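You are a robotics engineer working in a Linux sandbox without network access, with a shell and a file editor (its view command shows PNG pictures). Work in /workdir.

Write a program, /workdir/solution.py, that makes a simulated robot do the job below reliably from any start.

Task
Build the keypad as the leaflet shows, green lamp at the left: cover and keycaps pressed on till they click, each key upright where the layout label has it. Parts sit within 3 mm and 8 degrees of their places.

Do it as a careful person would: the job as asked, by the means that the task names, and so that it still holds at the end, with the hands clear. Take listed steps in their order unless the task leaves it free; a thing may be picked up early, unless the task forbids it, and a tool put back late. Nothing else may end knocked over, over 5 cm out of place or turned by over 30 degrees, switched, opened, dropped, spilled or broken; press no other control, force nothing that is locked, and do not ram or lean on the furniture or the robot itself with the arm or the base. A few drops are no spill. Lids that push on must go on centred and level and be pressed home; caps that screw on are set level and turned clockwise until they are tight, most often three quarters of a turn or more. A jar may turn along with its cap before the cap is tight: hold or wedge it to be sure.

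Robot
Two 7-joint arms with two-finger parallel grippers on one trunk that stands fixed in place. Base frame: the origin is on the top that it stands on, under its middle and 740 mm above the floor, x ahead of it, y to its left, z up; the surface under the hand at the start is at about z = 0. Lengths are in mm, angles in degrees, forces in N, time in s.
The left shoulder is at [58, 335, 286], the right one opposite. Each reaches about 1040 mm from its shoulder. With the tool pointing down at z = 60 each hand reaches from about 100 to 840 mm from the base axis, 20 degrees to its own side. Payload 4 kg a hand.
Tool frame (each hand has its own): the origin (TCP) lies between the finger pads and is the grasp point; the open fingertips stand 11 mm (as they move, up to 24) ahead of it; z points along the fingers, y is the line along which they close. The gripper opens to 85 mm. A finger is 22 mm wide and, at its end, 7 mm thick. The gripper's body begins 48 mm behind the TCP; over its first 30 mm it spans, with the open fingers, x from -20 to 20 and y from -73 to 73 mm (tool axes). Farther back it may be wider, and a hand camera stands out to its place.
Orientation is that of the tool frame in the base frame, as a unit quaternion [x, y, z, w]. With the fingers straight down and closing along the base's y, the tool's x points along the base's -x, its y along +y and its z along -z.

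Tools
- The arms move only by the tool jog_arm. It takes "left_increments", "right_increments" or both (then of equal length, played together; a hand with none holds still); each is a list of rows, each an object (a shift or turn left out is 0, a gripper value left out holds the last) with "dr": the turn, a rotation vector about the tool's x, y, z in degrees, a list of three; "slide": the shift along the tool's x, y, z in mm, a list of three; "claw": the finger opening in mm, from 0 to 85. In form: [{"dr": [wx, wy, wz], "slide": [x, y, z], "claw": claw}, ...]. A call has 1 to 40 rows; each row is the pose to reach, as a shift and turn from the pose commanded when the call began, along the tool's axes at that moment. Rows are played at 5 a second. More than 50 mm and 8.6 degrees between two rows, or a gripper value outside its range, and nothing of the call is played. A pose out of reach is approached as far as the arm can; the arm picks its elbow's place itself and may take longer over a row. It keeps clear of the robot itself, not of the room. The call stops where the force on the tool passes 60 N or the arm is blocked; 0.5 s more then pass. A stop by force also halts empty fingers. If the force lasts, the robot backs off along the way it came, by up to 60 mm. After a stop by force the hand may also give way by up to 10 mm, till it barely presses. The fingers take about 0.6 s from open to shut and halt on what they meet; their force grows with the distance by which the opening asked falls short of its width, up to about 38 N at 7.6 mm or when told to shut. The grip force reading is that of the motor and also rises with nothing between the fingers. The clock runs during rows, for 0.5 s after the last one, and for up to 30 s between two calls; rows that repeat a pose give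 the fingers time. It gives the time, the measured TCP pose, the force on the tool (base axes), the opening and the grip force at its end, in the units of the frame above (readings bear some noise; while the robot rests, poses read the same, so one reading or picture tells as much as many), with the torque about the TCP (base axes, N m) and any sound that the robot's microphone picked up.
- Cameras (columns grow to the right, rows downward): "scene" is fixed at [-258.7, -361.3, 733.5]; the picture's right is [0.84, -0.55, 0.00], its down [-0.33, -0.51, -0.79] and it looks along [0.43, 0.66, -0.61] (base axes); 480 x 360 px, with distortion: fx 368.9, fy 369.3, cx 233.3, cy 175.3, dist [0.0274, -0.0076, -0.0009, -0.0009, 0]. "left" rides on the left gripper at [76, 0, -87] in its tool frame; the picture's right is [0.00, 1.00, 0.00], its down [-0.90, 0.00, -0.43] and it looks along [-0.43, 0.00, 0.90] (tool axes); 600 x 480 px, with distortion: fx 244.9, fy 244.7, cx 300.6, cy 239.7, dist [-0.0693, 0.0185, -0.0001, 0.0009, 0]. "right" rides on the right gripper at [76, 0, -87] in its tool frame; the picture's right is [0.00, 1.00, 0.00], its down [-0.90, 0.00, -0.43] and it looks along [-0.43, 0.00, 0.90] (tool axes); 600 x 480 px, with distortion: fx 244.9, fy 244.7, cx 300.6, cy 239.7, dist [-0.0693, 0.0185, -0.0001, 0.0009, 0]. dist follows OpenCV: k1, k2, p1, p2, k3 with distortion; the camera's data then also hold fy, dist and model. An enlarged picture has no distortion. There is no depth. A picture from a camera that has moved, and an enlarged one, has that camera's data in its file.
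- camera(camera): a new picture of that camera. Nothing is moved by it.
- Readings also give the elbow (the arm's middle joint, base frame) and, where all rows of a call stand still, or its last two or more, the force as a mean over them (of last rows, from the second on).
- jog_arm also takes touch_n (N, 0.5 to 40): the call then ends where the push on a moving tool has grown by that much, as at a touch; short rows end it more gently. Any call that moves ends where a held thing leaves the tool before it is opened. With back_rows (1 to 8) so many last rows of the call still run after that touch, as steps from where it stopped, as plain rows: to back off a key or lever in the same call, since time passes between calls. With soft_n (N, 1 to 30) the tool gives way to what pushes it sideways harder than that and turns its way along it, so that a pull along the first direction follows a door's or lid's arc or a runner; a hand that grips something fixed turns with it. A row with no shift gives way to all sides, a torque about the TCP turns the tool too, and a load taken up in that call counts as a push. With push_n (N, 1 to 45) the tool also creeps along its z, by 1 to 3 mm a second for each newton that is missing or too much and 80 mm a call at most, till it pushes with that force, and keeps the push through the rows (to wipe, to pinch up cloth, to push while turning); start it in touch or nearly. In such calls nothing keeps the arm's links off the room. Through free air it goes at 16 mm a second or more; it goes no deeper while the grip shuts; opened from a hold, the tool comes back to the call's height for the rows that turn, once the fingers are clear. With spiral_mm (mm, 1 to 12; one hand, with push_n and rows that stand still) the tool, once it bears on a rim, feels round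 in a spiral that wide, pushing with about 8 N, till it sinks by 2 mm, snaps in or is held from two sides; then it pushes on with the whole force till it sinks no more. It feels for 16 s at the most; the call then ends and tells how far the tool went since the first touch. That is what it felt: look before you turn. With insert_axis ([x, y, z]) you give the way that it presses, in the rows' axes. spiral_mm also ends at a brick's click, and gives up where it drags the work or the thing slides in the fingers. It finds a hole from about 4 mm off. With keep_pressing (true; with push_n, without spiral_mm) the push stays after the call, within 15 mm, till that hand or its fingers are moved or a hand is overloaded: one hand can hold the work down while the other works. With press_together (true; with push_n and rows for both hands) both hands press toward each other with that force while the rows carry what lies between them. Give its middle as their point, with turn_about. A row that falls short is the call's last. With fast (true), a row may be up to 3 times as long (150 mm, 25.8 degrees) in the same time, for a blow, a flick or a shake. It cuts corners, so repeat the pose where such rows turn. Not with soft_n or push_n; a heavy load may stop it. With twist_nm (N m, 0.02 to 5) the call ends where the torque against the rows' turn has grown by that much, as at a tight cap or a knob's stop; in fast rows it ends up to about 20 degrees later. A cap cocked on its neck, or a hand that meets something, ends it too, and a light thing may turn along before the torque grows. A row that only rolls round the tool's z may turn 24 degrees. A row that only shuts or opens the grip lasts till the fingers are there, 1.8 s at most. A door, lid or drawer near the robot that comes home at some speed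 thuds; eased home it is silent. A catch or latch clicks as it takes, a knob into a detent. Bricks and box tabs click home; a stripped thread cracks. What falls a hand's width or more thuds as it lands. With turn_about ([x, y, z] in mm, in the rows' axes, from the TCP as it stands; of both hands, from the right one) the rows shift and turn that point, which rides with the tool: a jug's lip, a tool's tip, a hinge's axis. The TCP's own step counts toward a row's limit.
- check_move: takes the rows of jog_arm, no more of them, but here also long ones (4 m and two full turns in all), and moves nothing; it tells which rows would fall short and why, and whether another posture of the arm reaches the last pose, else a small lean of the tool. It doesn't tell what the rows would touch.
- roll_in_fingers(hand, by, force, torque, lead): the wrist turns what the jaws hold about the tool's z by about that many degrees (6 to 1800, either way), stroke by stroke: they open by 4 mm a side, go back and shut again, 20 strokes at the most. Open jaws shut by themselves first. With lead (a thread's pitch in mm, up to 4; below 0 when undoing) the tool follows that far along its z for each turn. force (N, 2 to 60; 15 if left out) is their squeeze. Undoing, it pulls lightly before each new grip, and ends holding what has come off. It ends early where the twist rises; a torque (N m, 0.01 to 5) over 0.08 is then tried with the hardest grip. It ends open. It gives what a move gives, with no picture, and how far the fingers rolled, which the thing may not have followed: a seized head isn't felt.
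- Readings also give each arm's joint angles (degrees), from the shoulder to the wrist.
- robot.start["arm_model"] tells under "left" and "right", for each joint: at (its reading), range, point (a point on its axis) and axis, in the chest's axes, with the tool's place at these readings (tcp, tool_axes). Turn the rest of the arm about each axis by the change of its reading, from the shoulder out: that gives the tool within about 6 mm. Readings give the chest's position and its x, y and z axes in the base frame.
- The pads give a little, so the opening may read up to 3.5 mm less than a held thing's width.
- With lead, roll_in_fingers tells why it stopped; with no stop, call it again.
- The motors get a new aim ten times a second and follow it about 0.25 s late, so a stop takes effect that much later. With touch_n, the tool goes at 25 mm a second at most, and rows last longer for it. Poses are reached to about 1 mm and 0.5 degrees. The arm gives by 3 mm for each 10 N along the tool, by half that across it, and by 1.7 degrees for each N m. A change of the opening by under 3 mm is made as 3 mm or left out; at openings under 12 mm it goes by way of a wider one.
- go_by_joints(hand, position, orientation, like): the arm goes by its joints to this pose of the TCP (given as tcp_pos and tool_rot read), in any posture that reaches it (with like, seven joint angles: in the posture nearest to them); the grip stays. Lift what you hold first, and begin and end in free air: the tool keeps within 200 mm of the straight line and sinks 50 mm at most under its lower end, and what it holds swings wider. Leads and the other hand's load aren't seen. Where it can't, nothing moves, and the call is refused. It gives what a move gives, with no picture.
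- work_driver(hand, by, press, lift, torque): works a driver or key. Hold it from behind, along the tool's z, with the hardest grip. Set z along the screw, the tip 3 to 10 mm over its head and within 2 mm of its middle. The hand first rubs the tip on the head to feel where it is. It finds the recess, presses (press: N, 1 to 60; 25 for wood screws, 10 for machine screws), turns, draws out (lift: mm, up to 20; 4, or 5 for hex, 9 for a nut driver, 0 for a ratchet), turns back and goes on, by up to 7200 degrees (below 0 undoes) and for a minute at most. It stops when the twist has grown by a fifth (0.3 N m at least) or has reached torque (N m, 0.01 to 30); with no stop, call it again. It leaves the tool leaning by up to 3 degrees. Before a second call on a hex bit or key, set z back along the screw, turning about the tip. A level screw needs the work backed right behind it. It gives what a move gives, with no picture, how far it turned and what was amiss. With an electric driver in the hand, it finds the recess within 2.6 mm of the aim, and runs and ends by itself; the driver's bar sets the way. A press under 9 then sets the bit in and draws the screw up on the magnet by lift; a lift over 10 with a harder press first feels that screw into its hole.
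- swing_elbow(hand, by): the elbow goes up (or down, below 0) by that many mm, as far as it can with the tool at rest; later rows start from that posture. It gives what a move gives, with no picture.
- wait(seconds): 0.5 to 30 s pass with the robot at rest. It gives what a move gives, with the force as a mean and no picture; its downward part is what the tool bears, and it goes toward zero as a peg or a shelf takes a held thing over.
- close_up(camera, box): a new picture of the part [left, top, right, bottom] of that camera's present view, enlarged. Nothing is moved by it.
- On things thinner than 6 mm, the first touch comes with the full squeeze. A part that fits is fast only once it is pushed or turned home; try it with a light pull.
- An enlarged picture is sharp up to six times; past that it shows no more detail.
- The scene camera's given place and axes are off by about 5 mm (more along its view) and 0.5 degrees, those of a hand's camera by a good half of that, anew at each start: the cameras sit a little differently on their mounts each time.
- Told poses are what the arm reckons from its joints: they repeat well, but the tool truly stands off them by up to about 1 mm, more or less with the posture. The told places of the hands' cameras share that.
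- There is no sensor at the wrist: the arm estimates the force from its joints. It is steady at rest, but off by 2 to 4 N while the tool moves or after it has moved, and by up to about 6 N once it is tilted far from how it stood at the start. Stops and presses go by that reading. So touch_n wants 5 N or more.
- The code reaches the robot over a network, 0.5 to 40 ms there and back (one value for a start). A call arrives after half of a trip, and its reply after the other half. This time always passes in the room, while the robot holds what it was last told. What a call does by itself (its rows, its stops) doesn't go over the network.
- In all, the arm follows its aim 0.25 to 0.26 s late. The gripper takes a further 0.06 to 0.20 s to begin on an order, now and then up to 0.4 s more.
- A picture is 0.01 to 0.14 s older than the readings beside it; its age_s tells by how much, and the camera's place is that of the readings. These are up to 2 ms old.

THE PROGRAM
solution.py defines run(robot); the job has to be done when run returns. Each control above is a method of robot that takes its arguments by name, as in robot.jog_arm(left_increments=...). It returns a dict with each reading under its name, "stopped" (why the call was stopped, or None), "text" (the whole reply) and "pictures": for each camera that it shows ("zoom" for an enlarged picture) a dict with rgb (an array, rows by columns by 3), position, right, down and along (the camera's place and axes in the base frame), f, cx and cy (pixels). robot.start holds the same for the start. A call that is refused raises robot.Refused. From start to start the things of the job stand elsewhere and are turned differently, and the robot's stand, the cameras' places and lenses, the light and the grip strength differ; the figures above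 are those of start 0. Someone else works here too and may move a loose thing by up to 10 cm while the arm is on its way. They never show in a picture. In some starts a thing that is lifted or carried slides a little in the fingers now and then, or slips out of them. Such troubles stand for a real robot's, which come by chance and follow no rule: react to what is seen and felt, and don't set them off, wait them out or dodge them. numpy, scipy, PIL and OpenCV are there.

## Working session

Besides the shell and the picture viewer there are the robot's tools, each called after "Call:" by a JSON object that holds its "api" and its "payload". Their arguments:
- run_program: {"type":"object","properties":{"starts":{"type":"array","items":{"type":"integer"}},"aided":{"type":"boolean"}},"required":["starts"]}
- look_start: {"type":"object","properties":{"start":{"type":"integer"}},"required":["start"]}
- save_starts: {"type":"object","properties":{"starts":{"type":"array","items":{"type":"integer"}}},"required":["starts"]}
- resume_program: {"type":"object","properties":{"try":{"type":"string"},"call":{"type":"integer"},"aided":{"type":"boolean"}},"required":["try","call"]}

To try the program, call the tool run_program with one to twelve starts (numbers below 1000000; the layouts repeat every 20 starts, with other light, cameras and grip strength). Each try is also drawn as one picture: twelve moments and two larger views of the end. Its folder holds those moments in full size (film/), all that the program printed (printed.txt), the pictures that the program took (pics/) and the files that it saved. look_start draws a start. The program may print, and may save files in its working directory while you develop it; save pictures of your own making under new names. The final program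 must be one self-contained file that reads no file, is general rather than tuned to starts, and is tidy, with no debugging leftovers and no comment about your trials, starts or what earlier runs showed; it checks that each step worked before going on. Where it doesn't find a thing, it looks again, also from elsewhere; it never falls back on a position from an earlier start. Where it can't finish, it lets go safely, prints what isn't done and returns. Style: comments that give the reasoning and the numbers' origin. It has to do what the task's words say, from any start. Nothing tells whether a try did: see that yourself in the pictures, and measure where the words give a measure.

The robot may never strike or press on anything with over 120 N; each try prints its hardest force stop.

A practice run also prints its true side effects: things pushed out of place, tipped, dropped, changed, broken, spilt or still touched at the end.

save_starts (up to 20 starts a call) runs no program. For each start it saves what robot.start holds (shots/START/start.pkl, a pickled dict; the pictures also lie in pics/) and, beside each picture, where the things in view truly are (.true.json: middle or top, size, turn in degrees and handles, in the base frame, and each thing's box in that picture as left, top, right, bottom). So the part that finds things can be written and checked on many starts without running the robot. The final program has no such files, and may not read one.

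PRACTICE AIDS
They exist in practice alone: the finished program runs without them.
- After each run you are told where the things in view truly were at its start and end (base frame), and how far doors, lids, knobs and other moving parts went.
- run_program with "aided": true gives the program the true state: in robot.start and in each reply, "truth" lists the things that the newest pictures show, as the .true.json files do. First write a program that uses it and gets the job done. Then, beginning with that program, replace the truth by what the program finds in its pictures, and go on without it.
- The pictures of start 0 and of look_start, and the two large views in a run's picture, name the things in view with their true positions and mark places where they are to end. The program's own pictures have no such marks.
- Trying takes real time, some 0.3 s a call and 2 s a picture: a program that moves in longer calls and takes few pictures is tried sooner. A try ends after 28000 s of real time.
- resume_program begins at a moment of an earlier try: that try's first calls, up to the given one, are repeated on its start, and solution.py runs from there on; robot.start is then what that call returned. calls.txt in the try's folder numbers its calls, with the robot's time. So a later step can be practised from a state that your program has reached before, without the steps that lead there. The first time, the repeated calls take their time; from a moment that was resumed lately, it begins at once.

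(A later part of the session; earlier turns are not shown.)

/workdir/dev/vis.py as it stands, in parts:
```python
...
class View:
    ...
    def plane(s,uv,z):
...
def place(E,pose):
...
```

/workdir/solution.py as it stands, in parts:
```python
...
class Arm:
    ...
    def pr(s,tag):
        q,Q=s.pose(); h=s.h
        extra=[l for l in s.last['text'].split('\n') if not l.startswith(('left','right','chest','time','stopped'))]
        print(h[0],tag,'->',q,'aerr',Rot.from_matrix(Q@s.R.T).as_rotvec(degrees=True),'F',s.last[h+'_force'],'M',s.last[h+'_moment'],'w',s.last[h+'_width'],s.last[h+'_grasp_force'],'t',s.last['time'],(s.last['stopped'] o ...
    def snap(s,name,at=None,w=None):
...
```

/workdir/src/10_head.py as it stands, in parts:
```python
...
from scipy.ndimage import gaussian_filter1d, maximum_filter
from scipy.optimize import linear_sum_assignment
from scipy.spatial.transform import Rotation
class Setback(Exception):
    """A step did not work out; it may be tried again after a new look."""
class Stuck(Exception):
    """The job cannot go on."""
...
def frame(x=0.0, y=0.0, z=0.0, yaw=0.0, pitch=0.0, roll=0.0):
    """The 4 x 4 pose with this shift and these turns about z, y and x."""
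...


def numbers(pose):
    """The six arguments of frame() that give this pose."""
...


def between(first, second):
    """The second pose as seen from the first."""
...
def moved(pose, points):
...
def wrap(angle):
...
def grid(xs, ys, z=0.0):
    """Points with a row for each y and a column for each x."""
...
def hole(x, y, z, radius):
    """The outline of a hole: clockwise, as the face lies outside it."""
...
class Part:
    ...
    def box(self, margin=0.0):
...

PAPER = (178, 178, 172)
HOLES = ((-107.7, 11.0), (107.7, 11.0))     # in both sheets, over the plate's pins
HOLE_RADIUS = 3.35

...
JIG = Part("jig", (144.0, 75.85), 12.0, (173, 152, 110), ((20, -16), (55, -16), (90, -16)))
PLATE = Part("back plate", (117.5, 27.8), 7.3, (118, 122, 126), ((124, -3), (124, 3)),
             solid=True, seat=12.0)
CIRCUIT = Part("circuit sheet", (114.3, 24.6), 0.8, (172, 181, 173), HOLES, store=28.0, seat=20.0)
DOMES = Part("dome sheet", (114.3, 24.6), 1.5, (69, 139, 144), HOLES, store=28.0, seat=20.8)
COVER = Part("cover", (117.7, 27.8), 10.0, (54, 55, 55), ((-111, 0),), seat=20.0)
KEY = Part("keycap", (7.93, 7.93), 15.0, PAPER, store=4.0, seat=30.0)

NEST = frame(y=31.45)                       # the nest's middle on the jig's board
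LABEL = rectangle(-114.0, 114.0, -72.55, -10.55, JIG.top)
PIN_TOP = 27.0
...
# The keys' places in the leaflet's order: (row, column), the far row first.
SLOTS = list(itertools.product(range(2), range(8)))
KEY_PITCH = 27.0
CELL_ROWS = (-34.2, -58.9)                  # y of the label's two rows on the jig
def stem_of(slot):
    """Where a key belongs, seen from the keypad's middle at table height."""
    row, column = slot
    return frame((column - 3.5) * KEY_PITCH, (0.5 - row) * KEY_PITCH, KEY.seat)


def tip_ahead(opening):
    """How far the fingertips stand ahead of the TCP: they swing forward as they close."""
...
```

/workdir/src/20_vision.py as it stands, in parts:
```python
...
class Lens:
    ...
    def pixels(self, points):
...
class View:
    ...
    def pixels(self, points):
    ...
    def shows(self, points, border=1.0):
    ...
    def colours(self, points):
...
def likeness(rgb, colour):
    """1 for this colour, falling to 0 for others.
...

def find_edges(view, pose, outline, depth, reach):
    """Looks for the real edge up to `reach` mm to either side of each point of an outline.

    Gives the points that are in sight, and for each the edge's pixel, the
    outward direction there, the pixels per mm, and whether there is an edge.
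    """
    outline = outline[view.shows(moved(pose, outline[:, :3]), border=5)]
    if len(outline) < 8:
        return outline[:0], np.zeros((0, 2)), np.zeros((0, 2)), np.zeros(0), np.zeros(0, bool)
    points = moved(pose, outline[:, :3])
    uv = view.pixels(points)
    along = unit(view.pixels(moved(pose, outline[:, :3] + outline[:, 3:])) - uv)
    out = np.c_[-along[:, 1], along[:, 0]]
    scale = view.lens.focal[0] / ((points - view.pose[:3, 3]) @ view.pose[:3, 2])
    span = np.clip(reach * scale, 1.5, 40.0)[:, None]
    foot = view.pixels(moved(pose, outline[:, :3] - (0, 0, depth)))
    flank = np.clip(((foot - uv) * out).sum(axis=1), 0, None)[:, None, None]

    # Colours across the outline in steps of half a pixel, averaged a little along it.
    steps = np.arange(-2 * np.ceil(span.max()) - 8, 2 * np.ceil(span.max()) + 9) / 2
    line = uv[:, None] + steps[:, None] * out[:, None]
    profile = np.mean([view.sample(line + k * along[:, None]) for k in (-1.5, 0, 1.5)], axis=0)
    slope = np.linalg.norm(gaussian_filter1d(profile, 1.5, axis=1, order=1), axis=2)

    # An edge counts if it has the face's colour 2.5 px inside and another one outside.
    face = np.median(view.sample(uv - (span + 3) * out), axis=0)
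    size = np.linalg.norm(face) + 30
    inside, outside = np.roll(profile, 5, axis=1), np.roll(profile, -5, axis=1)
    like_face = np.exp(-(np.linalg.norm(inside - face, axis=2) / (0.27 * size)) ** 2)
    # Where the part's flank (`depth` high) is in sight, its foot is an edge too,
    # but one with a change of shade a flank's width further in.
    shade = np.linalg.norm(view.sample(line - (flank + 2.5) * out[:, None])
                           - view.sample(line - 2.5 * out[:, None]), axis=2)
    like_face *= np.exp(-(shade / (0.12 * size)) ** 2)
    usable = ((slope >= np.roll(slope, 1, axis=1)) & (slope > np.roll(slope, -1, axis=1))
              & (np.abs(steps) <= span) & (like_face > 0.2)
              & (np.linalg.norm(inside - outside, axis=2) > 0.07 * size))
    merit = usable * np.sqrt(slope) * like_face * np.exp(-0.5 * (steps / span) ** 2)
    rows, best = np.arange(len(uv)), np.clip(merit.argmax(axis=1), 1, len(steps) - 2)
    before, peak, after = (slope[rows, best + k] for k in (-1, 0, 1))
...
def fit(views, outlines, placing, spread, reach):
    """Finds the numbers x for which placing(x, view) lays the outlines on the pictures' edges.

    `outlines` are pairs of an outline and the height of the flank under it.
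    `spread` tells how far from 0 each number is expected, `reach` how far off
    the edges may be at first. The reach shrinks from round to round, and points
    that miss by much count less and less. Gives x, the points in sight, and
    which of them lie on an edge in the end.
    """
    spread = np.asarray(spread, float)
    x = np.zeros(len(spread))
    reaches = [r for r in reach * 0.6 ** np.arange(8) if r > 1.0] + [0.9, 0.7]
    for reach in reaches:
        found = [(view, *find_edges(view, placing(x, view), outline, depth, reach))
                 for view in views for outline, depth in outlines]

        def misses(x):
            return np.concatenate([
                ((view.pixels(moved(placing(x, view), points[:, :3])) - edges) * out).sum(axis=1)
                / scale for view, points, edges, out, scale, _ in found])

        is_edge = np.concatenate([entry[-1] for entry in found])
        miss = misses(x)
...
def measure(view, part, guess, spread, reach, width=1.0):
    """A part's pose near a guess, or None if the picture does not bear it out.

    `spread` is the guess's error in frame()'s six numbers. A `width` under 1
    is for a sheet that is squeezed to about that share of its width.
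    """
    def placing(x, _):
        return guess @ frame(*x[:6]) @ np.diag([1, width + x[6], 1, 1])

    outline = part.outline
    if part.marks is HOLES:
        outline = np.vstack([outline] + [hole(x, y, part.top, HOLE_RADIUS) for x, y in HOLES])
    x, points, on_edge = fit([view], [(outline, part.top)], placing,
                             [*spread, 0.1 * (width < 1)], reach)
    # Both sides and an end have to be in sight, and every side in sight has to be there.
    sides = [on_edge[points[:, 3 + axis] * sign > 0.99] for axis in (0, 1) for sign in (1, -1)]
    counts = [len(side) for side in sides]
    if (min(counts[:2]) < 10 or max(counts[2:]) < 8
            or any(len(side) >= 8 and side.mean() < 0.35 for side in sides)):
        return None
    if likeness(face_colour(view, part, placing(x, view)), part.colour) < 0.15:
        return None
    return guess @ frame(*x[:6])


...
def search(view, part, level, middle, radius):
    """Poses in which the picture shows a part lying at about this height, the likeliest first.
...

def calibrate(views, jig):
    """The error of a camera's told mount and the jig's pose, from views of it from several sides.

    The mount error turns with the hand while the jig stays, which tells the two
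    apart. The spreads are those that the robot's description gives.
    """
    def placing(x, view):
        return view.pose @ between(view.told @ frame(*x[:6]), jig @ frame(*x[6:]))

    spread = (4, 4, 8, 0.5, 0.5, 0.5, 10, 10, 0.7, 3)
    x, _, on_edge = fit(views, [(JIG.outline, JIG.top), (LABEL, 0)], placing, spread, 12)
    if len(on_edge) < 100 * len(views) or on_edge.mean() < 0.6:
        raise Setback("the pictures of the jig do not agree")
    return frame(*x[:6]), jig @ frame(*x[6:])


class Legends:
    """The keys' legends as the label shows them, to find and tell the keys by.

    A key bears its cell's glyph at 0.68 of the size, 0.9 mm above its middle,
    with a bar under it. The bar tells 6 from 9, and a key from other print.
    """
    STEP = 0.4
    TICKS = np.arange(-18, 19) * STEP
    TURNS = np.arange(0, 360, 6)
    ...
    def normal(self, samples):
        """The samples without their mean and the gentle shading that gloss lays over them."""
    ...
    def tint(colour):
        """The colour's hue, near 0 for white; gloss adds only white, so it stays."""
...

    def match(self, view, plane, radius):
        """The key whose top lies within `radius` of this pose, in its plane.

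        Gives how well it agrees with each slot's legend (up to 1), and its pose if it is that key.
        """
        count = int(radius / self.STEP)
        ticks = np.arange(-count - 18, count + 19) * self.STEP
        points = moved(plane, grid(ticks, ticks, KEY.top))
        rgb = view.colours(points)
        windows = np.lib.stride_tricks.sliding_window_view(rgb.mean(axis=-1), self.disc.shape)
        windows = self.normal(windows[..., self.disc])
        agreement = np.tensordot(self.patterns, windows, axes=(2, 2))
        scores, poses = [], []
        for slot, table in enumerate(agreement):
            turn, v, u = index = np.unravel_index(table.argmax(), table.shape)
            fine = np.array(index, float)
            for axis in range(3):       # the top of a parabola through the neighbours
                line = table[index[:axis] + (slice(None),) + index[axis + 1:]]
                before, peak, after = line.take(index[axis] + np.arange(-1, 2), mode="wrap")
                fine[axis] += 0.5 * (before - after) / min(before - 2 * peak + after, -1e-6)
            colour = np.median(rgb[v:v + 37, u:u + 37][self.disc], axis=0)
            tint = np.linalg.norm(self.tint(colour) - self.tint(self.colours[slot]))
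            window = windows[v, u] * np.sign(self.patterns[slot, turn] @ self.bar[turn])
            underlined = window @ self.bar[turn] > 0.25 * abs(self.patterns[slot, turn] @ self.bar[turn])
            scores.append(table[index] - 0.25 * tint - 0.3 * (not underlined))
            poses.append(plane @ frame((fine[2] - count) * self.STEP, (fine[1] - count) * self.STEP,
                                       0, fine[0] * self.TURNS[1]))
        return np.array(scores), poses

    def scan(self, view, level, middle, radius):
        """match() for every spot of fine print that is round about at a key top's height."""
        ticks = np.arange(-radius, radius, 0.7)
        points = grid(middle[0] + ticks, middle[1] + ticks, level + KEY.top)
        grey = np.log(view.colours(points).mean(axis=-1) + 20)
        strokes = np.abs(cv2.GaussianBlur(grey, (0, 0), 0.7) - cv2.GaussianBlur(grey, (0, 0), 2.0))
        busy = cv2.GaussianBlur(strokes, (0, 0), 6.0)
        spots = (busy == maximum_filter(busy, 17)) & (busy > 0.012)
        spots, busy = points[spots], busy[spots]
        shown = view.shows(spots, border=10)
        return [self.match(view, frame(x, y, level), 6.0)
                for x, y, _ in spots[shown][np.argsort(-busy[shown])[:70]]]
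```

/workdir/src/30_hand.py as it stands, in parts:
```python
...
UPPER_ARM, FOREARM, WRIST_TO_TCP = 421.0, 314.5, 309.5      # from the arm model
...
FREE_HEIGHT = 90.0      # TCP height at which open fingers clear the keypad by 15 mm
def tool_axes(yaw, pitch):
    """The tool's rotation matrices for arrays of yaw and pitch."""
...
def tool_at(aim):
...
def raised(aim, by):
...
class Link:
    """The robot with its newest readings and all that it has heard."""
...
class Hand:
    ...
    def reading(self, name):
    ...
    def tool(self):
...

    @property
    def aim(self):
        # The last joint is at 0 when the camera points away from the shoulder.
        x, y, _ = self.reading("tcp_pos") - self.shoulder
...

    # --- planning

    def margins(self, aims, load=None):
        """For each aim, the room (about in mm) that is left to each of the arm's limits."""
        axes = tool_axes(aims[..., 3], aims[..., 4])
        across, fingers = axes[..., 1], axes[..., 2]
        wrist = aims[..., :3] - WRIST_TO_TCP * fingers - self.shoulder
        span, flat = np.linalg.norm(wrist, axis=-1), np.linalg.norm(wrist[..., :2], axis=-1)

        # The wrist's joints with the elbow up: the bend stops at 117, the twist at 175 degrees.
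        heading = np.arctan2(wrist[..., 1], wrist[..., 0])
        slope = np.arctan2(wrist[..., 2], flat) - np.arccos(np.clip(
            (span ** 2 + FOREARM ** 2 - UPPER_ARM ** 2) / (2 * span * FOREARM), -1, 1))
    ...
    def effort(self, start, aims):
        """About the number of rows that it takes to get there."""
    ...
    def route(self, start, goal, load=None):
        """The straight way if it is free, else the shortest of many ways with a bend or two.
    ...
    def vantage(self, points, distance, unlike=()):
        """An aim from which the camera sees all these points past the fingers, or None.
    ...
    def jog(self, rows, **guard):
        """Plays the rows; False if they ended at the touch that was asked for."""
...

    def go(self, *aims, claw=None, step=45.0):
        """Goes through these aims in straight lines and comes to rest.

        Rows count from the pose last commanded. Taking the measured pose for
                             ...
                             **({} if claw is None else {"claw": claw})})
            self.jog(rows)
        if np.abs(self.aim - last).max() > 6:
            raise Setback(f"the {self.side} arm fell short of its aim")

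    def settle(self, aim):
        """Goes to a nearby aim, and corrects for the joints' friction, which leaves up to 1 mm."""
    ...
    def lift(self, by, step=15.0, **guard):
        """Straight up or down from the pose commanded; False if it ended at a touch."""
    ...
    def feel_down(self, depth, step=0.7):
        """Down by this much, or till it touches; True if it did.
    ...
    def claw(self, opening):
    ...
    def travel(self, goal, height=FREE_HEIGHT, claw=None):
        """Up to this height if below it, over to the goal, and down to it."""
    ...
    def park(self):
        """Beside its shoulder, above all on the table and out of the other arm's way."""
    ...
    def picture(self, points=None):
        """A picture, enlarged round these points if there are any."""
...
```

```bash
cd /workdir && python3 - <<'E'
s=open('src/30_hand.py').read()
s=s.replace('''    def go(self, *aims, claw=None, step=45.0):
        """Goes through these aims in straight lines and comes to rest.
''','''    def go(self, *aims, claw=None, step=45.0, **guard):
        """Goes through these aims in straight lines and comes to rest; False at a touch.
''')
s=s.replace('''            self.jog(rows)
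        if np.abs(self.aim - last).max() > 6:
            raise Setback(f"the {self.side} arm fell short of its aim")
''','''            if not self.jog(rows, **guard):
                return False
        if abs(self.aim - last).max() > 6:
            raise Setback(f"the {self.side} arm fell short of its aim")
        return True
''')
open('src/30_hand.py','w').write(s)

s=open('src/20_vision.py').read()
s=s.replace("def find_edges(view, pose, outline, depth, reach):","def find_edges(view, pose, outline, depth, rim, reach):")
s=s.replace('''    flank = np.clip(((foot - uv) * out).sum(axis=1), 0, None)[:, None, None]
''','''    flank = np.maximum(((foot - uv) * out).sum(axis=1), rim * scale)[:, None, None]
''')
s=s.replace('''    # Where the part's flank (`depth` high) is in sight, its foot is an edge too,
    # but one with a change of shade a flank's width further in.
''','''    # The foot of the part's flank (`depth` high) is an edge too, and so is a `rim`
    # of what lies under it; but these have a change of shade just further in.
''')
s=s.replace("`outlines` are pairs of an outline and the height of the flank under it.","`outlines` holds each outline with its depth and rim for find_edges().")
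s=s.replace('''outline, depth, reach))
                 for view in views for outline, depth in outlines]''','''*outline, reach))
                 for view in views for outline in outlines]''')
s=s.replace('''    outline = part.outline
    if part.marks is HOLES:
        outline = np.vstack([outline] + [hole(x, y, part.top, HOLE_RADIUS) for x, y in HOLES])
    x, points, on_edge = fit([view], [(outline, part.top)], placing,
                             [*spread, 0.1 * (width < 1)], reach)
''','''    outline, rim = part.outline, 0.0
    if part in SHEETS:      # the plate stands out from them by 3.2 mm
        outline = np.vstack([outline] + [hole(x, y, part.top, HOLE_RADIUS) for x, y in HOLES])
        rim = 3.2 * width
    x, points, on_edge = fit([view], [(outline, part.top, rim)], placing,
                             [*spread, 0.1 * (width < 1)], reach)
''')
old=s[s.index("def calibrate("):s.index("class Legends")]
new='''JIG_OUTLINES = [(JIG.outline, JIG.top, 0.0), (LABEL, 0.0, 0.0)]


def calibrate(views, sightings):
    """The error of a camera's told mount and the jig's pose, from views of it from several sides.

    The mount's error turns with the hand while the jig stays, which tells the
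    two apart. The spreads are those that the robot's description gives. The
    jig's pose as each view alone has it gives the first guess.
    """
    x, y, _, yaw, _, _ = numbers(sightings[0])
    jig = frame(x, y, 0, yaw)
    spread = np.array([4, 4, 8, 0.5, 0.5, 0.5, 10, 10, 0.7, 3])

    def placing(x, view):
        return view.pose @ between(view.told @ frame(*x[:6]), jig @ frame(*x[6:]))

    def misses(x):
        corners = JIG.box()[1::2]
        return np.concatenate([x / spread] + [
            (view.pixels(moved(placing(x, view), corners)) - view.pixels(moved(pose, corners))).ravel()
            for view, pose in zip(views, sightings)])

    rough = least_squares(misses, 0 * spread).x
    x, _, on_edge = fit(views, JIG_OUTLINES, lambda x, view: placing(rough + x, view), spread, 2)
    if on_edge.mean() < 0.6:
        raise Setback("the pictures of the jig do not agree")
    return frame(*(rough + x)[:6]), jig @ frame(*(rough + x)[6:])


def sight_jig(view, jig):
    """The jig's pose as this view has it, which differs a little with the arm's posture."""
    x, _, _ = fit([view], JIG_OUTLINES, lambda x, _: jig @ frame(*x), (0.7, 0.7, 0.4, 0.15), 1.6)
    return jig @ frame(*x)


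'''
s=s.replace(old,new)
old=s[s.index("    def match(self"):s.index("    def scan(self")]
new='''    def match(self, view, plane, radius, swing=180):
        """Reads a key that stands within `radius` and `swing` degrees of this pose, in its plane.

        Gives how well it agrees with each slot's legend (up to 1), and its pose if it is that key.
        """
        count, side = int(radius / self.STEP), len(self.TICKS)
        ticks = np.arange(-count - side // 2, count + side // 2 + 1) * self.STEP
        rgb = view.colours(moved(plane, grid(ticks, ticks, KEY.top)))
        windows = np.lib.stride_tricks.sliding_window_view(rgb.mean(axis=-1), self.disc.shape)
        windows = self.normal(windows[..., self.disc])
        barred = 2.0 * (abs(wrap(self.TURNS)) > swing)[:, None, None]
        scores, poses = [], []
        for slot, table in enumerate(np.tensordot(self.patterns, windows, axes=(2, 2))):
            turn, v, u = index = np.unravel_index((table - barred).argmax(), table.shape)
            fine = np.array(index, float)
            for axis in range(3):       # the top of a parabola through the neighbours
                line = table[index[:axis] + (slice(None),) + index[axis + 1:]]
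                before, peak, after = line.take(index[axis] + np.arange(-1, 2), mode="wrap")
                fine[axis] += np.clip(0.5 * (before - after) / min(before - 2 * peak + after, -1e-6), -1, 1)
            colour = np.median(rgb[v:v + side, u:u + side][self.disc], axis=0)
            hue = np.linalg.norm(self.tint(colour) - self.tint(self.colours[slot]))
            bar = (windows[v, u] @ self.bar[turn]) / (self.patterns[slot, turn] @ self.bar[turn])
            scores.append(table[index] - 0.25 * hue - 0.25 * (bar < 0.25))
            poses.append(plane @ frame((fine[2] - count) * self.STEP, (fine[1] - count) * self.STEP,
                                       0, fine[0] * self.TURNS[1]))
        return np.array(scores), poses

'''
s=s.replace(old,new)
open('src/20_vision.py','w').write(s)

s=open('src/10_head.py').read()
s=s.replace("from scipy.optimize import linear_sum_assignment","from scipy.optimize import least_squares, linear_sum_assignment")
s=s.replace('''
NEST = frame(y=31.45) ''','''SHEETS = (CIRCUIT, DOMES)

NEST = frame(y=31.45) ''')
s=s.replace('''SLOTS = list(itertools.product(range(2), range(8)))
''','''SLOTS = list(itertools.product(range(2), range(8)))
''').replace('''    row, column = slot
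    return frame((col''','''    row, column = SLOTS[slot]
    return frame((col''')
open('src/10_head.py','w').write(s)
E
cat > src/40_job.py <<'E'
# ------------------------------------------------------------------ gripping

@dataclass(frozen=True)
class Hold:
    """How a part is taken by its sides."""
    wide: float     # opening to come down over it
    shut: float     # opening asked for
    held: float     # opening that then reads
    loose: float    # opening to let go
    corner: float   # height of the fingertips' lowest corner over its underside
    hover: float    # height of its underside for the look before it is set down
    low: float      # the same when it is let go


HOLDS = {
    # Rigid parts get the full 38 N, with the fingertips just clear of the table.
    PLATE: Hold(70, 45, 56, 64, 2.0, 26.0, 10.5),
    COVER: Hold(70, 45, 56, 64, 2.5, 35.0, 19.5),
    # 3 mm under its width gives 18 N, which doesn't buckle it. The rack leaves room
    # under the sheets; over the plate the fingertips stop just short of its rim.
    CIRCUIT: Hold(64, 46, 49, 58, -4.0, 34.0, 24.7),
    # The rubber only bears its weight when squeezed to half its width. Its holes are
    # then too narrow for the pins, so it is let go just above them and spreads as it falls.
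    DOMES: Hold(64, 24, 25, 62, -4.5, 35.0, 28.7),
    # Held high, and opened by little, the fingers stay clear of the neighbours 9 mm away.
    KEY: Hold(32, 0, 17, 22, 6.5, 40.0, 32.0),
}


def tool_on(turn, pitch, along, corner, opening):
    """The tool's pose on a thing, with the fingertips `along` mm from its middle toward the camera.

    The fingertips are 22 mm wide; when pitched, one corner leads.
    """
    axes, tip = tool_axes(turn, pitch), tip_ahead(opening)
    sin, cos = np.sin(np.radians(pitch)), np.cos(np.radians(pitch))
    x, y, _ = -along * frame(yaw=turn)[:3, 0] - axes @ (-11 * sin, 0, tip)
    return tool_at([x, y, corner + tip * cos + 11 * abs(sin), turn, pitch])


def grips_on(part):
    """The ways to take a part, each with a cost (as rows of travel) for being less sure."""
    hold = HOLDS[part]
    if part is KEY:
        # The more the hand leans toward its camera, the flatter that sees the legend.
        pitches = {10: 0, -12: 0, 20: 5, -22: 10, 30: 14, -32: 25}
        return [(cost, tool_on(turn, pitch, 0, hold.corner, hold.held))
                for turn in (0, 90, 180, 270) for pitch, cost in pitches.items()]
    # 42 mm from the middle is between the rack's bars, and from there the camera
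    # sees both ends of the part if the hand leans back by about 20 degrees.
    pitches = {-20: 0, -12: 6, -28: 12, -4: 14, 8: 22, 18: 28, -34: 30}
    return [(cost, tool_on(turn, pitch, 42, hold.corner, hold.held))
            for turn in (0, 180) for pitch, cost in pitches.items()]


def fingertip_on(turn, pitch):
    """The pose of the shut fingers with their leading corner on a point, or just beside it.

    2.5 mm toward the corner's own side keeps the rest of the tip off the next key.
    """
    sin, cos = np.sin(np.radians(pitch)), np.cos(np.radians(pitch))
    return tool_on(turn, pitch, np.sign(pitch) * (11 * (1 - abs(sin)) * cos - 2.5), 0, 0)


def balls_round(part, grip):
    """Balls in the tool's frame that enclose a part held by this grip."""
    reach = part.half[0] - part.half[1] / 2
    centres = grid(np.linspace(-reach, reach, 7), [0], part.top / 2)[0]
    return np.c_[moved(np.linalg.inv(grip), centres), np.full(7, 1.25 * part.half[1])]


# ------------------------------------------------------------------- the job

TRIES = 6


@dataclass
class Sighting:
    pose: np.ndarray
    eye: np.ndarray     # where the camera stood
    score: float


class Builder:
    def __init__(self, robot):
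        self.link = Link(robot)
        self.hands = [Hand(self.link, side) for side in ("left", "right")]
        self.hand = self.hands[0]   # the one at work; the other is parked
        self.jig = None             # roughly; each hand has its own finer pose for it
        self.keypad = NEST          # the keypad's middle on the jig
        self.legends = None
        self.overviews = []         # wide pictures, the newest first
        self.places = {}            # where each long part was last seen or put
        self.keys = {}              # a Sighting for each slot's key
        self.mounted = set()        # slots that have their key
        self.tray = None
        self.put_back = None        # the aim at which the thing in the hand was picked up
        self.failed = []            # grips that came to nothing on the present part

    # --- looking

    def take(self, hand):
        """Makes this the hand at work."""
        if hand is not self.hand:
            self.hand.park()
            self.hand = hand
            self.keys = {}
        if hand.jig is None and self.jig is not None:
            self.calibrate()

    def look(self, points, distance, unlike=(), zoom=True):
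        """A picture of these points from above, by the hand at work if it can; else None."""
        for hand in sorted(self.hands, key=lambda hand: hand is not self.hand):
            if hand.vantage(points, distance, unlike) is not None:
                self.take(hand)
                hand.travel(hand.vantage(points, distance, unlike), claw=85)
                return hand.picture(points if zoom else None)
        return None

    def overview(self, x, y):
        view = self.look(grid([x - 110, x + 110], [y - 250, y + 250]).reshape(-1, 3), 400, zoom=False)
        if view is not None:
            self.overviews.insert(0, view)
        return view

    def find_jig(self):
        """Looks along the table, at the distance where the arms work best."""
        for x, y in itertools.product((280, 430, 150), (330, -30, 680, -380)):
            view = self.overview(x, y)
            for pose in search(view, JIG, 0, (x, y), 400) if view else ():
                self.jig = pose
                for hand in self.hands:     # the leaflet's foot is 155 mm or more behind the nest
                    hand.leaflet = (pose @ NEST)[0, 3] + 155
                return
        raise Stuck("the jig was not found")

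    def calibrate(self):
        """Calibrates the camera of the hand at work on the jig, and reads the label."""
        hand, aims, views, sightings = self.hand, [], [], []
        points = moved(self.jig, JIG.box(12))
        while len(views) < 3:
            aim = hand.vantage(points, 230, aims)
            if aim is None or len(aims) == 6:
                raise Setback(f"the {hand.side} camera gets no good view of the jig")
            aims.append(aim)
            hand.travel(aim, claw=85)
            view = hand.picture(points)
            for pose in itertools.islice(search(view, JIG, 0, self.jig[:3, 3], 30), 1):
                views.append(view)
                sightings.append(pose)
        hand.mount_error, jig = calibrate(views, sightings)
        # The blank head of the label shows what this camera makes of white.
        blank = moved(jig, grid(np.linspace(-20, 100, 25), [-14, -17], JIG.top))
        for view in views:
            view.pose = view.told @ hand.mount_error
        hand.gain = hand.gain * PAPER / np.median([view.colours(blank) for view in views], axis=(0, 1, 2))
        if self.legends is None:
            label = moved(jig, LABEL[:, :3])
            aim = hand.vantage(label, 150)
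            if aim is not None:
                hand.travel(aim)
            self.legends = Legends(hand.picture(label), jig)
        hand.jig = self.jig = jig

    def leads(self, part):
        """Poses at which a long part may lie: the last known, then those in old and new overviews."""
        if part in self.places:
            yield self.places[part]
        middle = self.places.get(part, self.jig)[:2, 3]
        spots = [middle] + sorted(
            (np.array([x, self.jig[1, 3] + y]) for x in (100, 340) for y in (-250, 0, 250, 480)),
            key=lambda spot: np.linalg.norm(spot - middle))
        old = [] if part in self.places else list(self.overviews)
        for view in itertools.chain(old, (self.overview(*spot) for spot in spots)):
            for level in self.levels(part) if view else ():
                for pose in search(view, part, level, self.jig[:3, 3] + (0, 100, 0), 520):
                    x, y, *_ = numbers(between(self.jig, pose))
                    # The label looks like the plate, and another kit lies beyond the tray.
                    if x < 380 and not (part is PLATE and abs(x) < 20 and abs(y + 41) < 12):
                        yield pose

    def levels(self, part):
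        """Heights to try: as laid out; once handled, also on the table, the jig and the rack."""
        if part not in self.places:
            return [part.store]
        return sorted((0, 14, 26), key=lambda level: abs(level - self.places[part][2, 3]))

    def find(self, part):
        """A long part's pose, and the picture from close above that shows it."""
        for lead in self.leads(part):
            view = self.look(moved(lead, part.box(22)), 170)
            for pose in search(view, part, lead[2, 3], lead[:3, 3], 40) if view else ():
                if view.shows(moved(pose, part.outline[:, :3])).mean() > 0.9:
                    self.places[part] = pose
                    return pose, view
        raise Stuck(f"the {part.name} was not found")

    # --- handling

    def plan(self, part, grips, *poses):
        """Of these grips the best one with which a hand can bring a part through these poses."""
        choices = []
        for hand, (cost, grip) in itertools.product(self.hands, grips):
            aims = np.array([hand.aim_for(pose @ grip) for pose in poses])
            room = min(hand.margins(raised(aims, up)).min() for up in (0, 40))
            if room > 0:
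                cost += (0.3 * hand.effort(np.vstack([hand.aim, aims[:-1]]), aims).sum()
                         + 0.5 * max(30 - room, 0) + 40 * (hand is not self.hand)
                         + 20 * sum(np.allclose(grip, other) for other in self.failed))
                choices.append((cost, hand, grip, aims))
        for _, hand, grip, aims in sorted(choices, key=lambda choice: choice[0]):
            aims[:, 2] = FREE_HEIGHT
            if hand.route(aims[0], aims[-1], balls_round(part, grip)) is not None:
                return hand, grip
        raise Setback(f"no hand can reach the {part.name} and its place")

    def seize(self, part, grip, pose):
        """Comes down over a part from just above, grips it and lifts it."""
        hand, hold = self.hand, HOLDS[part]
        aim = hand.aim_for(pose @ grip)
        if not hand.go(raised(aim, 16), aim, step=3, touch_n=9):
            if hand.aim[2] > aim[2] + 2:
                raise Setback(f"the fingers met something over the {part.name}")
            hand.lift(1.0)
        hand.claw(hold.shut)
        self.put_back, hand.load = (part, hand.aim), balls_round(part, grip)
        hand.lift(12, step=4)
        self.check_grip(part)

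    def check_grip(self, part):
        # The dome sheet's squeeze is under 7 N; the others hold the fingers apart.
        gap = self.hand.reading("width") - HOLDS[part].held
        if abs(gap) > 2.5 or self.hand.reading("grasp_force") < 2.5:
            raise Setback(f"the {part.name} is not in the fingers")

    def let_go(self, part):
        self.hand.claw(HOLDS[part].loose)
        self.put_back, self.hand.load = None, np.zeros((0, 4))

    def recover(self):
        """Empties the hand safely: what it still holds goes back to where it was taken."""
        hand = self.hand
        if self.put_back:
            part, aim = self.put_back
            try:
                self.check_grip(part)
                hand.travel(raised(aim, 12))
                hand.feel_down(12)
            except Setback:
                pass
            self.let_go(part)
        hand.lift(max(FREE_HEIGHT - hand.aim[2], 1))

    def persist(self, what, step):
        """Repeats a step till it finds its work done."""
        self.failed = []
        for _ in range(TRIES):
            try:
                if step():
                    return
            except Setback as setback:
                print(f"{what}: {setback}; trying again")
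                self.recover()
        raise Stuck(f"{what} did not work in {TRIES} tries")

    def press(self, top, grip):
        """Presses on a point with the shut fingertips till something snaps home and stays there.

        The arm gives 1 mm for 3 N, so the depth past the touch sets the force:
        7 mm for about 20 N, then more, up to the 45 N that a push fit may need.
        """
        hand = self.hand
        aim = hand.aim_for(top @ grip)
        for first in (7, 10, 13):
            hand.go(raised(aim, 12), claw=0)
            hand.go(raised(aim, 2), step=6)
            self.link.sounds.clear()
            depth = first
            hand.lift(-2 - depth, step=1.5)
            while "snap" not in self.link.sounds and hand.reading("force")[2] < 44 and depth < 20:
                hand.lift(-3, step=1.5)
                depth += 3
            hand.lift(depth + 12, step=3)
            clicks = [sound for sound in self.link.sounds if sound in ("snap", "pop")]
            if clicks[-1:] == ["snap"]:
                return True
        return False

    # --- the four layers

    def seat(self, part, view):
        return sight_jig(view, self.hand.jig) @ self.keypad @ frame(z=part.seat)

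    def lay(self, part):
        """One look at a long part: True if it is in its place, else it is brought there."""
        pose, view = self.find(part)
        off = numbers(between(self.seat(part, view), pose))
        # Hung up on a pin or a guide, a part is 3 mm high on average, and tilted.
        if (abs(off) < (2.2, 2.2, 2.2, 1.5, 1.0, 3.5)).all():
            if part in (PLATE, COVER):
                self.keypad = self.keypad @ frame(off[0], off[1], 0, off[3])
            return True
        hand, grip = self.plan(part, grips_on(part), pose, self.jig @ self.keypad @ frame(z=part.seat))
        self.take(hand)
        self.failed.append(grip)
        hand.travel(raised(hand.aim_for(pose @ grip), 24), claw=HOLDS[part].wide)
        view = hand.picture(moved(pose, part.box(15)))
        pose = measure(view, part, pose, (4, 4, 2, 2, 1, 1), 5)
        if pose is None:
            raise Setback(f"the {part.name} is no longer where it was")
        self.seize(part, grip, pose)
        self.set_down(part, between(pose, hand.tool_at_grip))
        return False

    def set_down(self, part, grip):
        hand, hold = self.hand, HOLDS[part]
        hover = frame(z=hold.hover - part.seat)
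        seat = hand.jig @ self.keypad @ frame(z=part.seat)
        self.places[part] = seat
        hand.travel(hand.aim_for(seat @ hover @ grip))
        width = hold.held / 49 if part is DOMES else 1.0
        for _ in range(3):
            self.check_grip(part)
            view = hand.picture(moved(seat @ hover, part.box(25)))
            pose = measure(view, part, view.tool @ np.linalg.inv(grip), (4, 2, 3, 2, 3, 2), 6, width)
            if pose is None:
                raise Setback(f"the {part.name} is not seen in the fingers")
            view.blinds.append((pose, *part.box(2)[[0, -1]]))
            seat, grip = self.seat(part, view), between(pose, view.tool)
            aim = hand.aim_for(seat @ hover @ grip, np.linalg.inv(grip))
            was = hand.aim
            hand.settle(aim)
            if abs(aim - was).max() < 3:
                break
        if part is DOMES:
            hand.settle(raised(aim, hold.low - hold.hover))
        else:
            hand.feel_down(hold.hover - hold.low + hand.aim[2] - aim[2])
        self.let_go(part)
        hand.lift(15, step=5)

    def close_cover(self):
        top = self.jig @ self.keypad @ frame(z=COVER.seat + COVER.top + 1)
        hand, grip = self.plan(KEY, [(abs(pitch), fingertip_on(turn, pitch)) for turn in (0, 90, 180, 270)
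                                     for pitch in (-10, 10, -20, 20, -30, 30)], top)
        self.take(hand)
        top = hand.jig @ self.keypad @ frame(z=COVER.seat + COVER.top + 1)
        hand.travel(raised(hand.aim_for(top @ grip), 20), claw=0)
        if not self.press(top, grip):
            raise Setback("the cover did not click")
        return True

    # --- the keys

    def find_tray(self):
        """The middle of the largest patch of the tray's blue beside the jig."""
        points = moved(self.jig, grid(np.arange(-480, 480, 6.0), np.arange(-300, 300, 6.0), KEY.store))
        x, y, _ = self.jig[:3, 3]
        for view in itertools.chain(list(self.overviews),
                                    (self.overview(x, y + side) for side in (-300, 300))):
            if view:
                blue = likeness(view.colours(points), TRAY_BLUE) * view.shows(points)
                share = cv2.blur(blue, (41, 41))
                middle = points[np.unravel_index(cv2.GaussianBlur(share, (0, 0), 3).argmax(), share.shape)]
                corners = middle + grid([-120, 120], [-120, 120])
                if share.max() > 0.2 and view.shows(corners).all():
                    return middle
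        return self.jig[:3, 3]

    def level_at(self, point):
        """The height on which a loose key stands here."""
        x, y, _ = moved(np.linalg.inv(self.jig), point)
        if abs(x) < JIG.half[0] and abs(y) < JIG.half[1]:
            on_keypad = abs(x) < COVER.half[0] and abs(y - NEST[1, 3]) < COVER.half[1]
            return KEY.seat if on_keypad else JIG.top
        return KEY.store

    def find_key(self, slot):
        """Looks for a slot's key, from two sides because of gloss, and notes all keys that it sees."""
        if self.tray is None:
            self.tray = self.find_tray()
        last = self.keys.pop(slot).pose[:3, 3] if slot in self.keys else self.tray
        spots = [last, self.tray, self.jig[:3, 3]] + [
            last + 190 * frame(yaw=turn)[:3, 0] for turn in range(0, 360, 60)]
        for spot in spots:
            aims = []
            for _ in range(2):
                view = self.look(grid([-115, 115], [-115, 115], 19).reshape(-1, 3) + (*spot[:2], 0), 250, aims)
                if view is None:
                    break
                aims.append(self.hand.aim)
                self.note_keys(view, spot)
                if slot in self.keys:
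                    return
        raise Stuck("a keycap was not found standing upright")

    def note_keys(self, view, spot):
        found = self.legends.scan(view, KEY.store, spot, 170)
        wanted = [slot for slot in range(len(SLOTS)) if slot not in self.mounted]
        if not found:
            return
        scores = np.array([scores for scores, _ in found])
        for index, slot in zip(*linear_sum_assignment(scores, maximize=True)):
            score = scores[index, slot]
            if slot in wanted and score > max(0.7, scores[index].max() - 0.02):
                self.keys[slot] = Sighting(found[index][1][slot], view.pose[:3, 3], score)

    def read_key(self, view, slot, guess, radius, swing):
        """The pose of a slot's key near a guess, or None."""
        scores, poses = self.legends.match(view, guess, radius, swing)
        return poses[slot] if scores[slot] > max(0.5, scores.max() - 0.05) else None

    def mount(self, slot):
        if slot not in self.keys:
            self.find_key(slot)
        hand, grip = self.plan(KEY, grips_on(KEY), self.keys[slot].pose, self.jig @ self.keypad @ stem_of(slot))
        if hand is not self.hand:
            self.take(hand)
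            return False
        self.failed.append(grip)
        hold, seen = HOLDS[KEY], self.keys[slot]
        hand.travel(raised(hand.aim_for(seen.pose @ grip), 20), claw=hold.wide)
        view = hand.picture(moved(seen.pose, KEY.box(14)))
        pose = self.read_key(view, slot, seen.pose, 8, 20)
        if pose is None:
            self.find_key(slot)
            raise Setback("the keycap is no longer where it was")
        self.seize(KEY, grip, pose)
        grip = between(pose, hand.tool_at_grip)

        seat = hand.jig @ self.keypad @ stem_of(slot)
        hover = frame(z=hold.hover - KEY.seat)
        seen.pose = seat
        hand.travel(hand.aim_for(seat @ hover @ grip))
        self.check_grip(KEY)
        view = hand.picture(moved(seat @ hover, KEY.box(14)))
        pose = self.read_key(view, slot, view.tool @ np.linalg.inv(grip), 6, 12)
        if pose is None:
            raise Setback("the keycap is not seen in the fingers")
        grip = between(pose, view.tool)
        aim = hand.aim_for(seat @ hover @ grip)
        hand.settle(raised(aim, -2))
        hand.feel_down(hand.aim[2] - aim[2] + hold.hover - hold.low)
        self.let_go(KEY)
        hand.lift(18, step=6)

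        view = hand.picture(moved(seat, KEY.box(14)))
        pose = self.read_key(view, slot, seat @ frame(z=1), 6, 12)
        if pose is None or np.linalg.norm(between(seat, pose)[:2, 3]) > 2.5:
            raise Setback("the keycap did not settle on its stem")
        _, _, _, turn, pitch = aim_for(grip, 0)
        if not self.press(seat @ frame(z=KEY.top + 1), fingertip_on(90 * round(turn / 90), pitch)):
            raise Stuck("a keycap did not click")
        self.mounted.add(slot)
        del self.keys[slot]
        return True

    def check_keys(self):
        """The slots whose key is not seen upright in its place."""
        wrong, aims = list(range(len(SLOTS))), []
        while wrong and len(aims) < 3:
            view = self.look(moved(self.jig @ self.keypad @ frame(z=KEY.seat), COVER.box(10)), 150, aims)
            aims.append(self.hand.aim)
            keypad = sight_jig(view, self.hand.jig) @ self.keypad
            wrong = [slot for slot in wrong
                     if self.read_key(view, slot, keypad @ stem_of(slot), 3, 6) is None]
        return wrong

    def steps(self):
        """The leaflet's steps: a name and a function for persist() each."""
        yield "calibrating on the jig", lambda: self.calibrate() is None
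        for part in (PLATE, CIRCUIT, DOMES, COVER):
            yield f"laying the {part.name}", lambda part=part: self.lay(part)
        yield "pressing the cover on", self.close_cover
        for slot, (row, column) in enumerate(SLOTS):
            yield f"key {column + 1} of the {('far', 'near')[row]} row", lambda slot=slot: self.mount(slot)


def run(robot):
    builder = Builder(robot)
    steps = list(builder.steps())
    try:
        for hand in builder.hands:
            hand.lift(max(330 - hand.aim[2], 1), step=45)
        builder.hands[1].park()
        builder.find_jig()
        while steps:
            builder.persist(*steps[0])
            steps.pop(0)
        wrong = builder.check_keys()
        print(f"Not seen in their places: keys {wrong}" if wrong else "The keypad is built.")
    except (Stuck, Setback) as reason:
        print(f"Stopped: {reason}. Not done: " + ", ".join(name for name, _ in steps))
    try:
        builder.recover()
        builder.hand.park()
    except Setback as reason:
        print(f"The hand is not parked: {reason}")
E
python3 - <<'E'
s=open('/workdir/src/30_hand.py').read()
s=s.replace('''    # --- planning
''','''    # --- planning

    def aim_for(self, tool, thing=np.eye(4)):
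        """The aim for a tool pose, with the yaw that is within the wrist's stops.

        An aim has no roll; leaving that out does not move `thing`, a pose in the tool's frame.
        """
        x, y, _ = tool[:3, 3] - WRIST_TO_TCP * tool[:3, 2] - self.shoulder
        aim = aim_for(tool, np.degrees(np.arctan2(y, x)) - 180)
        aim[:3] += (tool @ thing - tool_at(aim) @ thing)[:3, 3]
        return aim
''')
open('/workdir/src/30_hand.py','w').write(s)
s=open('/workdir/src/40_job.py').read()
s=s.replace('''        hand.lift(12, step=4)
        self.check_grip(part)
''','''        # Closing, the fingers draw the part to their middle and square to them.
        x, _, z, _, pitch, roll = numbers(between(hand.tool @ np.linalg.inv(grip), pose) @ frame())
        slip = between(hand.tool @ np.linalg.inv(grip), pose)[:3, 3]
        slip -= grip[:3, 1] * (slip @ grip[:3, 1])
        hand.lift(12, step=4)
        self.check_grip(part)
        return between(frame(*slip), grip)
''').replace('''        x, _, z, _, pitch, roll = numbers(between(hand.tool @ np.linalg.inv(grip), pose) @ frame())
''','')
s=s.replace('''grips it and lifts it."""''','''grips it and lifts it.

        Gives the grip as it came about.
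        """''')
s=s.replace('''        self.seize(part, grip, pose)
        self.set_down(part, between(pose, hand.tool_at_grip))''','''        self.set_down(part, self.seize(part, grip, pose))''')
s=s.replace('''        self.seize(KEY, grip, pose)
        grip = between(pose, hand.tool_at_grip)
''','''        grip = self.seize(KEY, grip, pose)
''')
open('/workdir/src/40_job.py','w').write(s)
s=open('/workdir/src/10_head.py').read()
s=s.replace('''PAPER = (178, 178, 172)
''','''PAPER = (178, 178, 172)
TRAY_BLUE = (58, 92, 150)
''')
open('/workdir/src/10_head.py','w').write(s)
E
cat > dev/suffix.py <<'E'


# ---- development only
import pickle as _pk, traceback as _tb, time as _time
np.set_printoptions(suppress=True, precision=2, linewidth=200)
_LOG = []
_T = {}
def log(*a):
    _LOG.append(' '.join(str(x) for x in a))
class _Rec:
    def __init__(s, robot):
        s._r = robot; s.start = robot.start; s.Refused = robot.Refused; s.calls = []
    def __getattr__(s, name):
        def f(**kw):
            r = getattr(s._r, name)(**kw)
            c = dict(r)
            if c.get('pictures'):
                c['pictures'] = {k: {**p, 'rgb': cv2.imencode('.png', p['rgb'])[1]} for k, p in c['pictures'].items()}
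            s.calls.append((name, kw, c))
            n = len(s.calls); _T['n'] = n
            if r.get('truth'): _T['truth'] = r['truth']
            if 'time' in r:
                h = 'right' if ('right_increments' in kw or kw.get('hand') == 'right') else 'left'
                extra = [l for l in r['text'].split('\n') if not l.startswith(('left_', 'right_', 'chest', 'time', 'left joints', 'right joints'))]
                rows = kw.get(h + '_increments', [])
                T = np.eye(4); T[:3, :3] = Rotation.from_quat(r[h + '_tool_rot']).as_matrix(); T[:3, 3] = r[h + '_tcp_pos']
                log(f'   #{n} t={r["time"]:.1f} {h[0]} {name if name != "jog_arm" else len(rows)}', aim_for(T, -180), 'F', r[h + '_force'], 'w', r[h + '_width'], r[h + '_grasp_force'],
                    'j', [round(j) for j in r[h + '_joint angles']], ' | '.join(e[:150] for e in extra))
            else:
                log(f'   #{n} {name}', kw.get('box', ''))
            return r
        return f
def _truth(name, near=None):
    out = [t for t in _T.get('truth', []) if name in t['name']]
    if near is not None: out = sorted(out, key=lambda t: np.linalg.norm(np.array(t['centre'][:2]) - near[:2]))[:1]
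    return [(t['centre'], t['yaw'], t['tilt'], t['foot_top_z']) for t in out]
_measure = measure
def measure(view, part, guess, spread, reach, width=1.0):
    p = _measure(view, part, guess, spread, reach, width)
    if reach != 8 or p is not None:
        log('  measure', part.name, reach, None if p is None else numbers(p), '' if p is None else ('vs guess', numbers(between(guess, p))), _truth(part.name.split()[0]) if part is not JIG else '')
    return p
_sight = sight_jig
def sight_jig(view, jig):
    p = _sight(view, jig); log('  sight_jig', numbers(between(jig, p))[:4]); return p
_cal = calibrate
def calibrate(views, s):
    e, j = _cal(views, s); log('  calibrate', numbers(e), numbers(j @ NEST)); return e, j
_read = Builder.read_key
def _rk(self, view, slot, guess, radius, swing):
    sc, ps = self.legends.match(view, guess, radius, swing)
    log('  read', slot, '%.2f other %.2f' % (sc[slot], np.delete(sc, slot).max()), numbers(ps[slot]), 'vs guess', numbers(between(guess, ps[slot]))[[0, 1, 3]], _truth('keycap', guess[:3, 3]))
    return _read(self, view, slot, guess, radius, swing)
Builder.read_key = _rk
_note = Builder.note_keys
def _nk(self, *a):
    _note(self, *a); log('  keys', {k: round(float(v.score), 2) for k, v in sorted(self.keys.items())}, 'gain', self.hand.gain)
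Builder.note_keys = _nk
_persist = Builder.persist
def _ps(self, what, step):
    log('==', what); _persist(self, what, step)
Builder.persist = _ps
_print = print
def print(*a):
    log('!!', *a); _print('#%s' % _T.get('n'), *a)
_run = run
def run(robot):
    rec = _Rec(robot); t0 = _time.time()
    try:
        (globals().get('probe') or _run)(rec)
    except Exception:
        print(_tb.format_exc())
    finally:
        _print('calls', len(rec.calls), 'real s', round(_time.time() - t0))
        open('log.txt', 'w').write('\n'.join(_LOG) + '\n')
        if not hasattr(robot, 'replay'):
            _pk.dump((robot.start, rec.calls), open('calls.pkl', 'wb'))
E
cat > dev/build.sh <<'E'
#!/bin/bash
# build.sh [final | extra files]
cd /workdir
if [ "$1" = final ]; then cat src/*.py > solution.py; else cat src/*.py dev/suffix.py "$@" > solution.py; fi
python3 -m py_compile solution.py && wc -l solution.py; rm -rf __pycache__
E
chmod +x dev/build.sh; dev/build.sh; python3 -m pyflakes solution.py 2>&1 | head
```

```text
1369 solution.py
python3.13: No module named pyflakes
```

Call:
{"api": "run_program", "payload": {"starts": [0], "aided": true}}

```text
start 0: the program ran to its end; ended at 193 s after 118 calls; force stops 0; side effects: none; picture: runs/026_start0/film.png
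truly, at the start (base frame, mm): keypad back plate middle [38.0, 636.0, 7.0], turned 105.0 degrees; keypad circuit sheet middle [382.0, 630.0, 28.0], turned -91.0 degrees; rubber dome sheet middle [300.0, 634.0, 31.0], turned -89.0 degrees; keypad cover middle [384.0, 339.0, 8.0], turned -89.0 degrees; keycap middle [263.0, -65.0, 12.0], turned -99.0 degrees; keycap middle [216.0, -59.0, 12.0], turned -93.0 degrees; keycap middle [314.0, -71.0, 12.0], turned -96.0 degrees; keycap middle [229.0, 44.0, 12.0], turned -101.0 degrees; keycap middle [361.0, -80.0, 12.0], turned -96.0 degrees; keycap middle [326.0, 26.0, 12.0], turned -93.0 degrees; keycap middle [319.0, -23.0, 12.0], turned -95.0 degrees; keycap middle [222.0, -6.0, 12.0], turned -99.0 degrees; keycap middle [285.0, 86.0, 12.0], turned -94.0 degrees; keycap middle [383.0, 71.0, 12.0], turned -95.0 degrees; keycap middle [272.0, -15.0, 12.0], turned -102.0 degrees; keycap middle [237.0, 92.0, 12.0], turned -98.0 degrees
truly, at the end (base frame, mm): keypad back plate middle [275.0, 332.0, 19.0], turned -90.0 degrees; keypad circuit sheet middle [276.0, 338.0, 20.0], turned -90.0 degrees; rubber dome sheet middle [276.0, 338.0, 24.0], turned -90.0 degrees; keypad cover middle [361.0, 401.0, 8.0], turned -89.0 degrees; keycap middle [263.0, -65.0, 12.0], turned -99.0 degrees; keycap middle [216.0, -59.0, 12.0], turned -93.0 degrees; keycap middle [314.0, -71.0, 12.0], turned -96.0 degrees; keycap middle [229.0, 44.0, 12.0], turned -101.0 degrees; keycap middle [361.0, -80.0, 12.0], turned -96.0 degrees; keycap middle [326.0, 26.0, 12.0], turned -93.0 degrees; keycap middle [319.0, -23.0, 12.0], turned -95.0 degrees; keycap middle [222.0, -6.0, 12.0], turned -99.0 degrees; keycap middle [285.0, 86.0, 12.0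], turned -94.0 degrees; keycap middle [383.0, 71.0, 12.0], turned -95.0 degrees; keycap middle [272.0, -15.0, 12.0], turned -102.0 degrees; keycap middle [237.0, 92.0, 12.0], turned -98.0 degrees
#83 laying the cover: the cover is no longer where it was; trying again
#92 laying the cover: the cover is no longer where it was; trying again
#97 laying the cover: the cover is no longer where it was; trying again
#103 laying the cover: the fingers met something over the cover; trying again
#109 laying the cover: the fingers met something over the cover; trying again
#115 laying the cover: the fingers met something over the cover; trying again
#116 Stopped: laying the cover did not work in 6 tries. Not done: laying the cover, pressing the cover on, key 1 of the far row, key 2 of the far row, key 3 of the far row, key 4 of the far row, key 5 of the far row, key 6 of the far row, key 7 of the far row, key 8 of the far row, key 1 of the near row, key 2 of the near row, key 3 of the near row, key 4 of the near row, key 5 of the near row, key 6 of the near row, key 7 of the near row, key 8 of the near row
calls 118 real s 201
```

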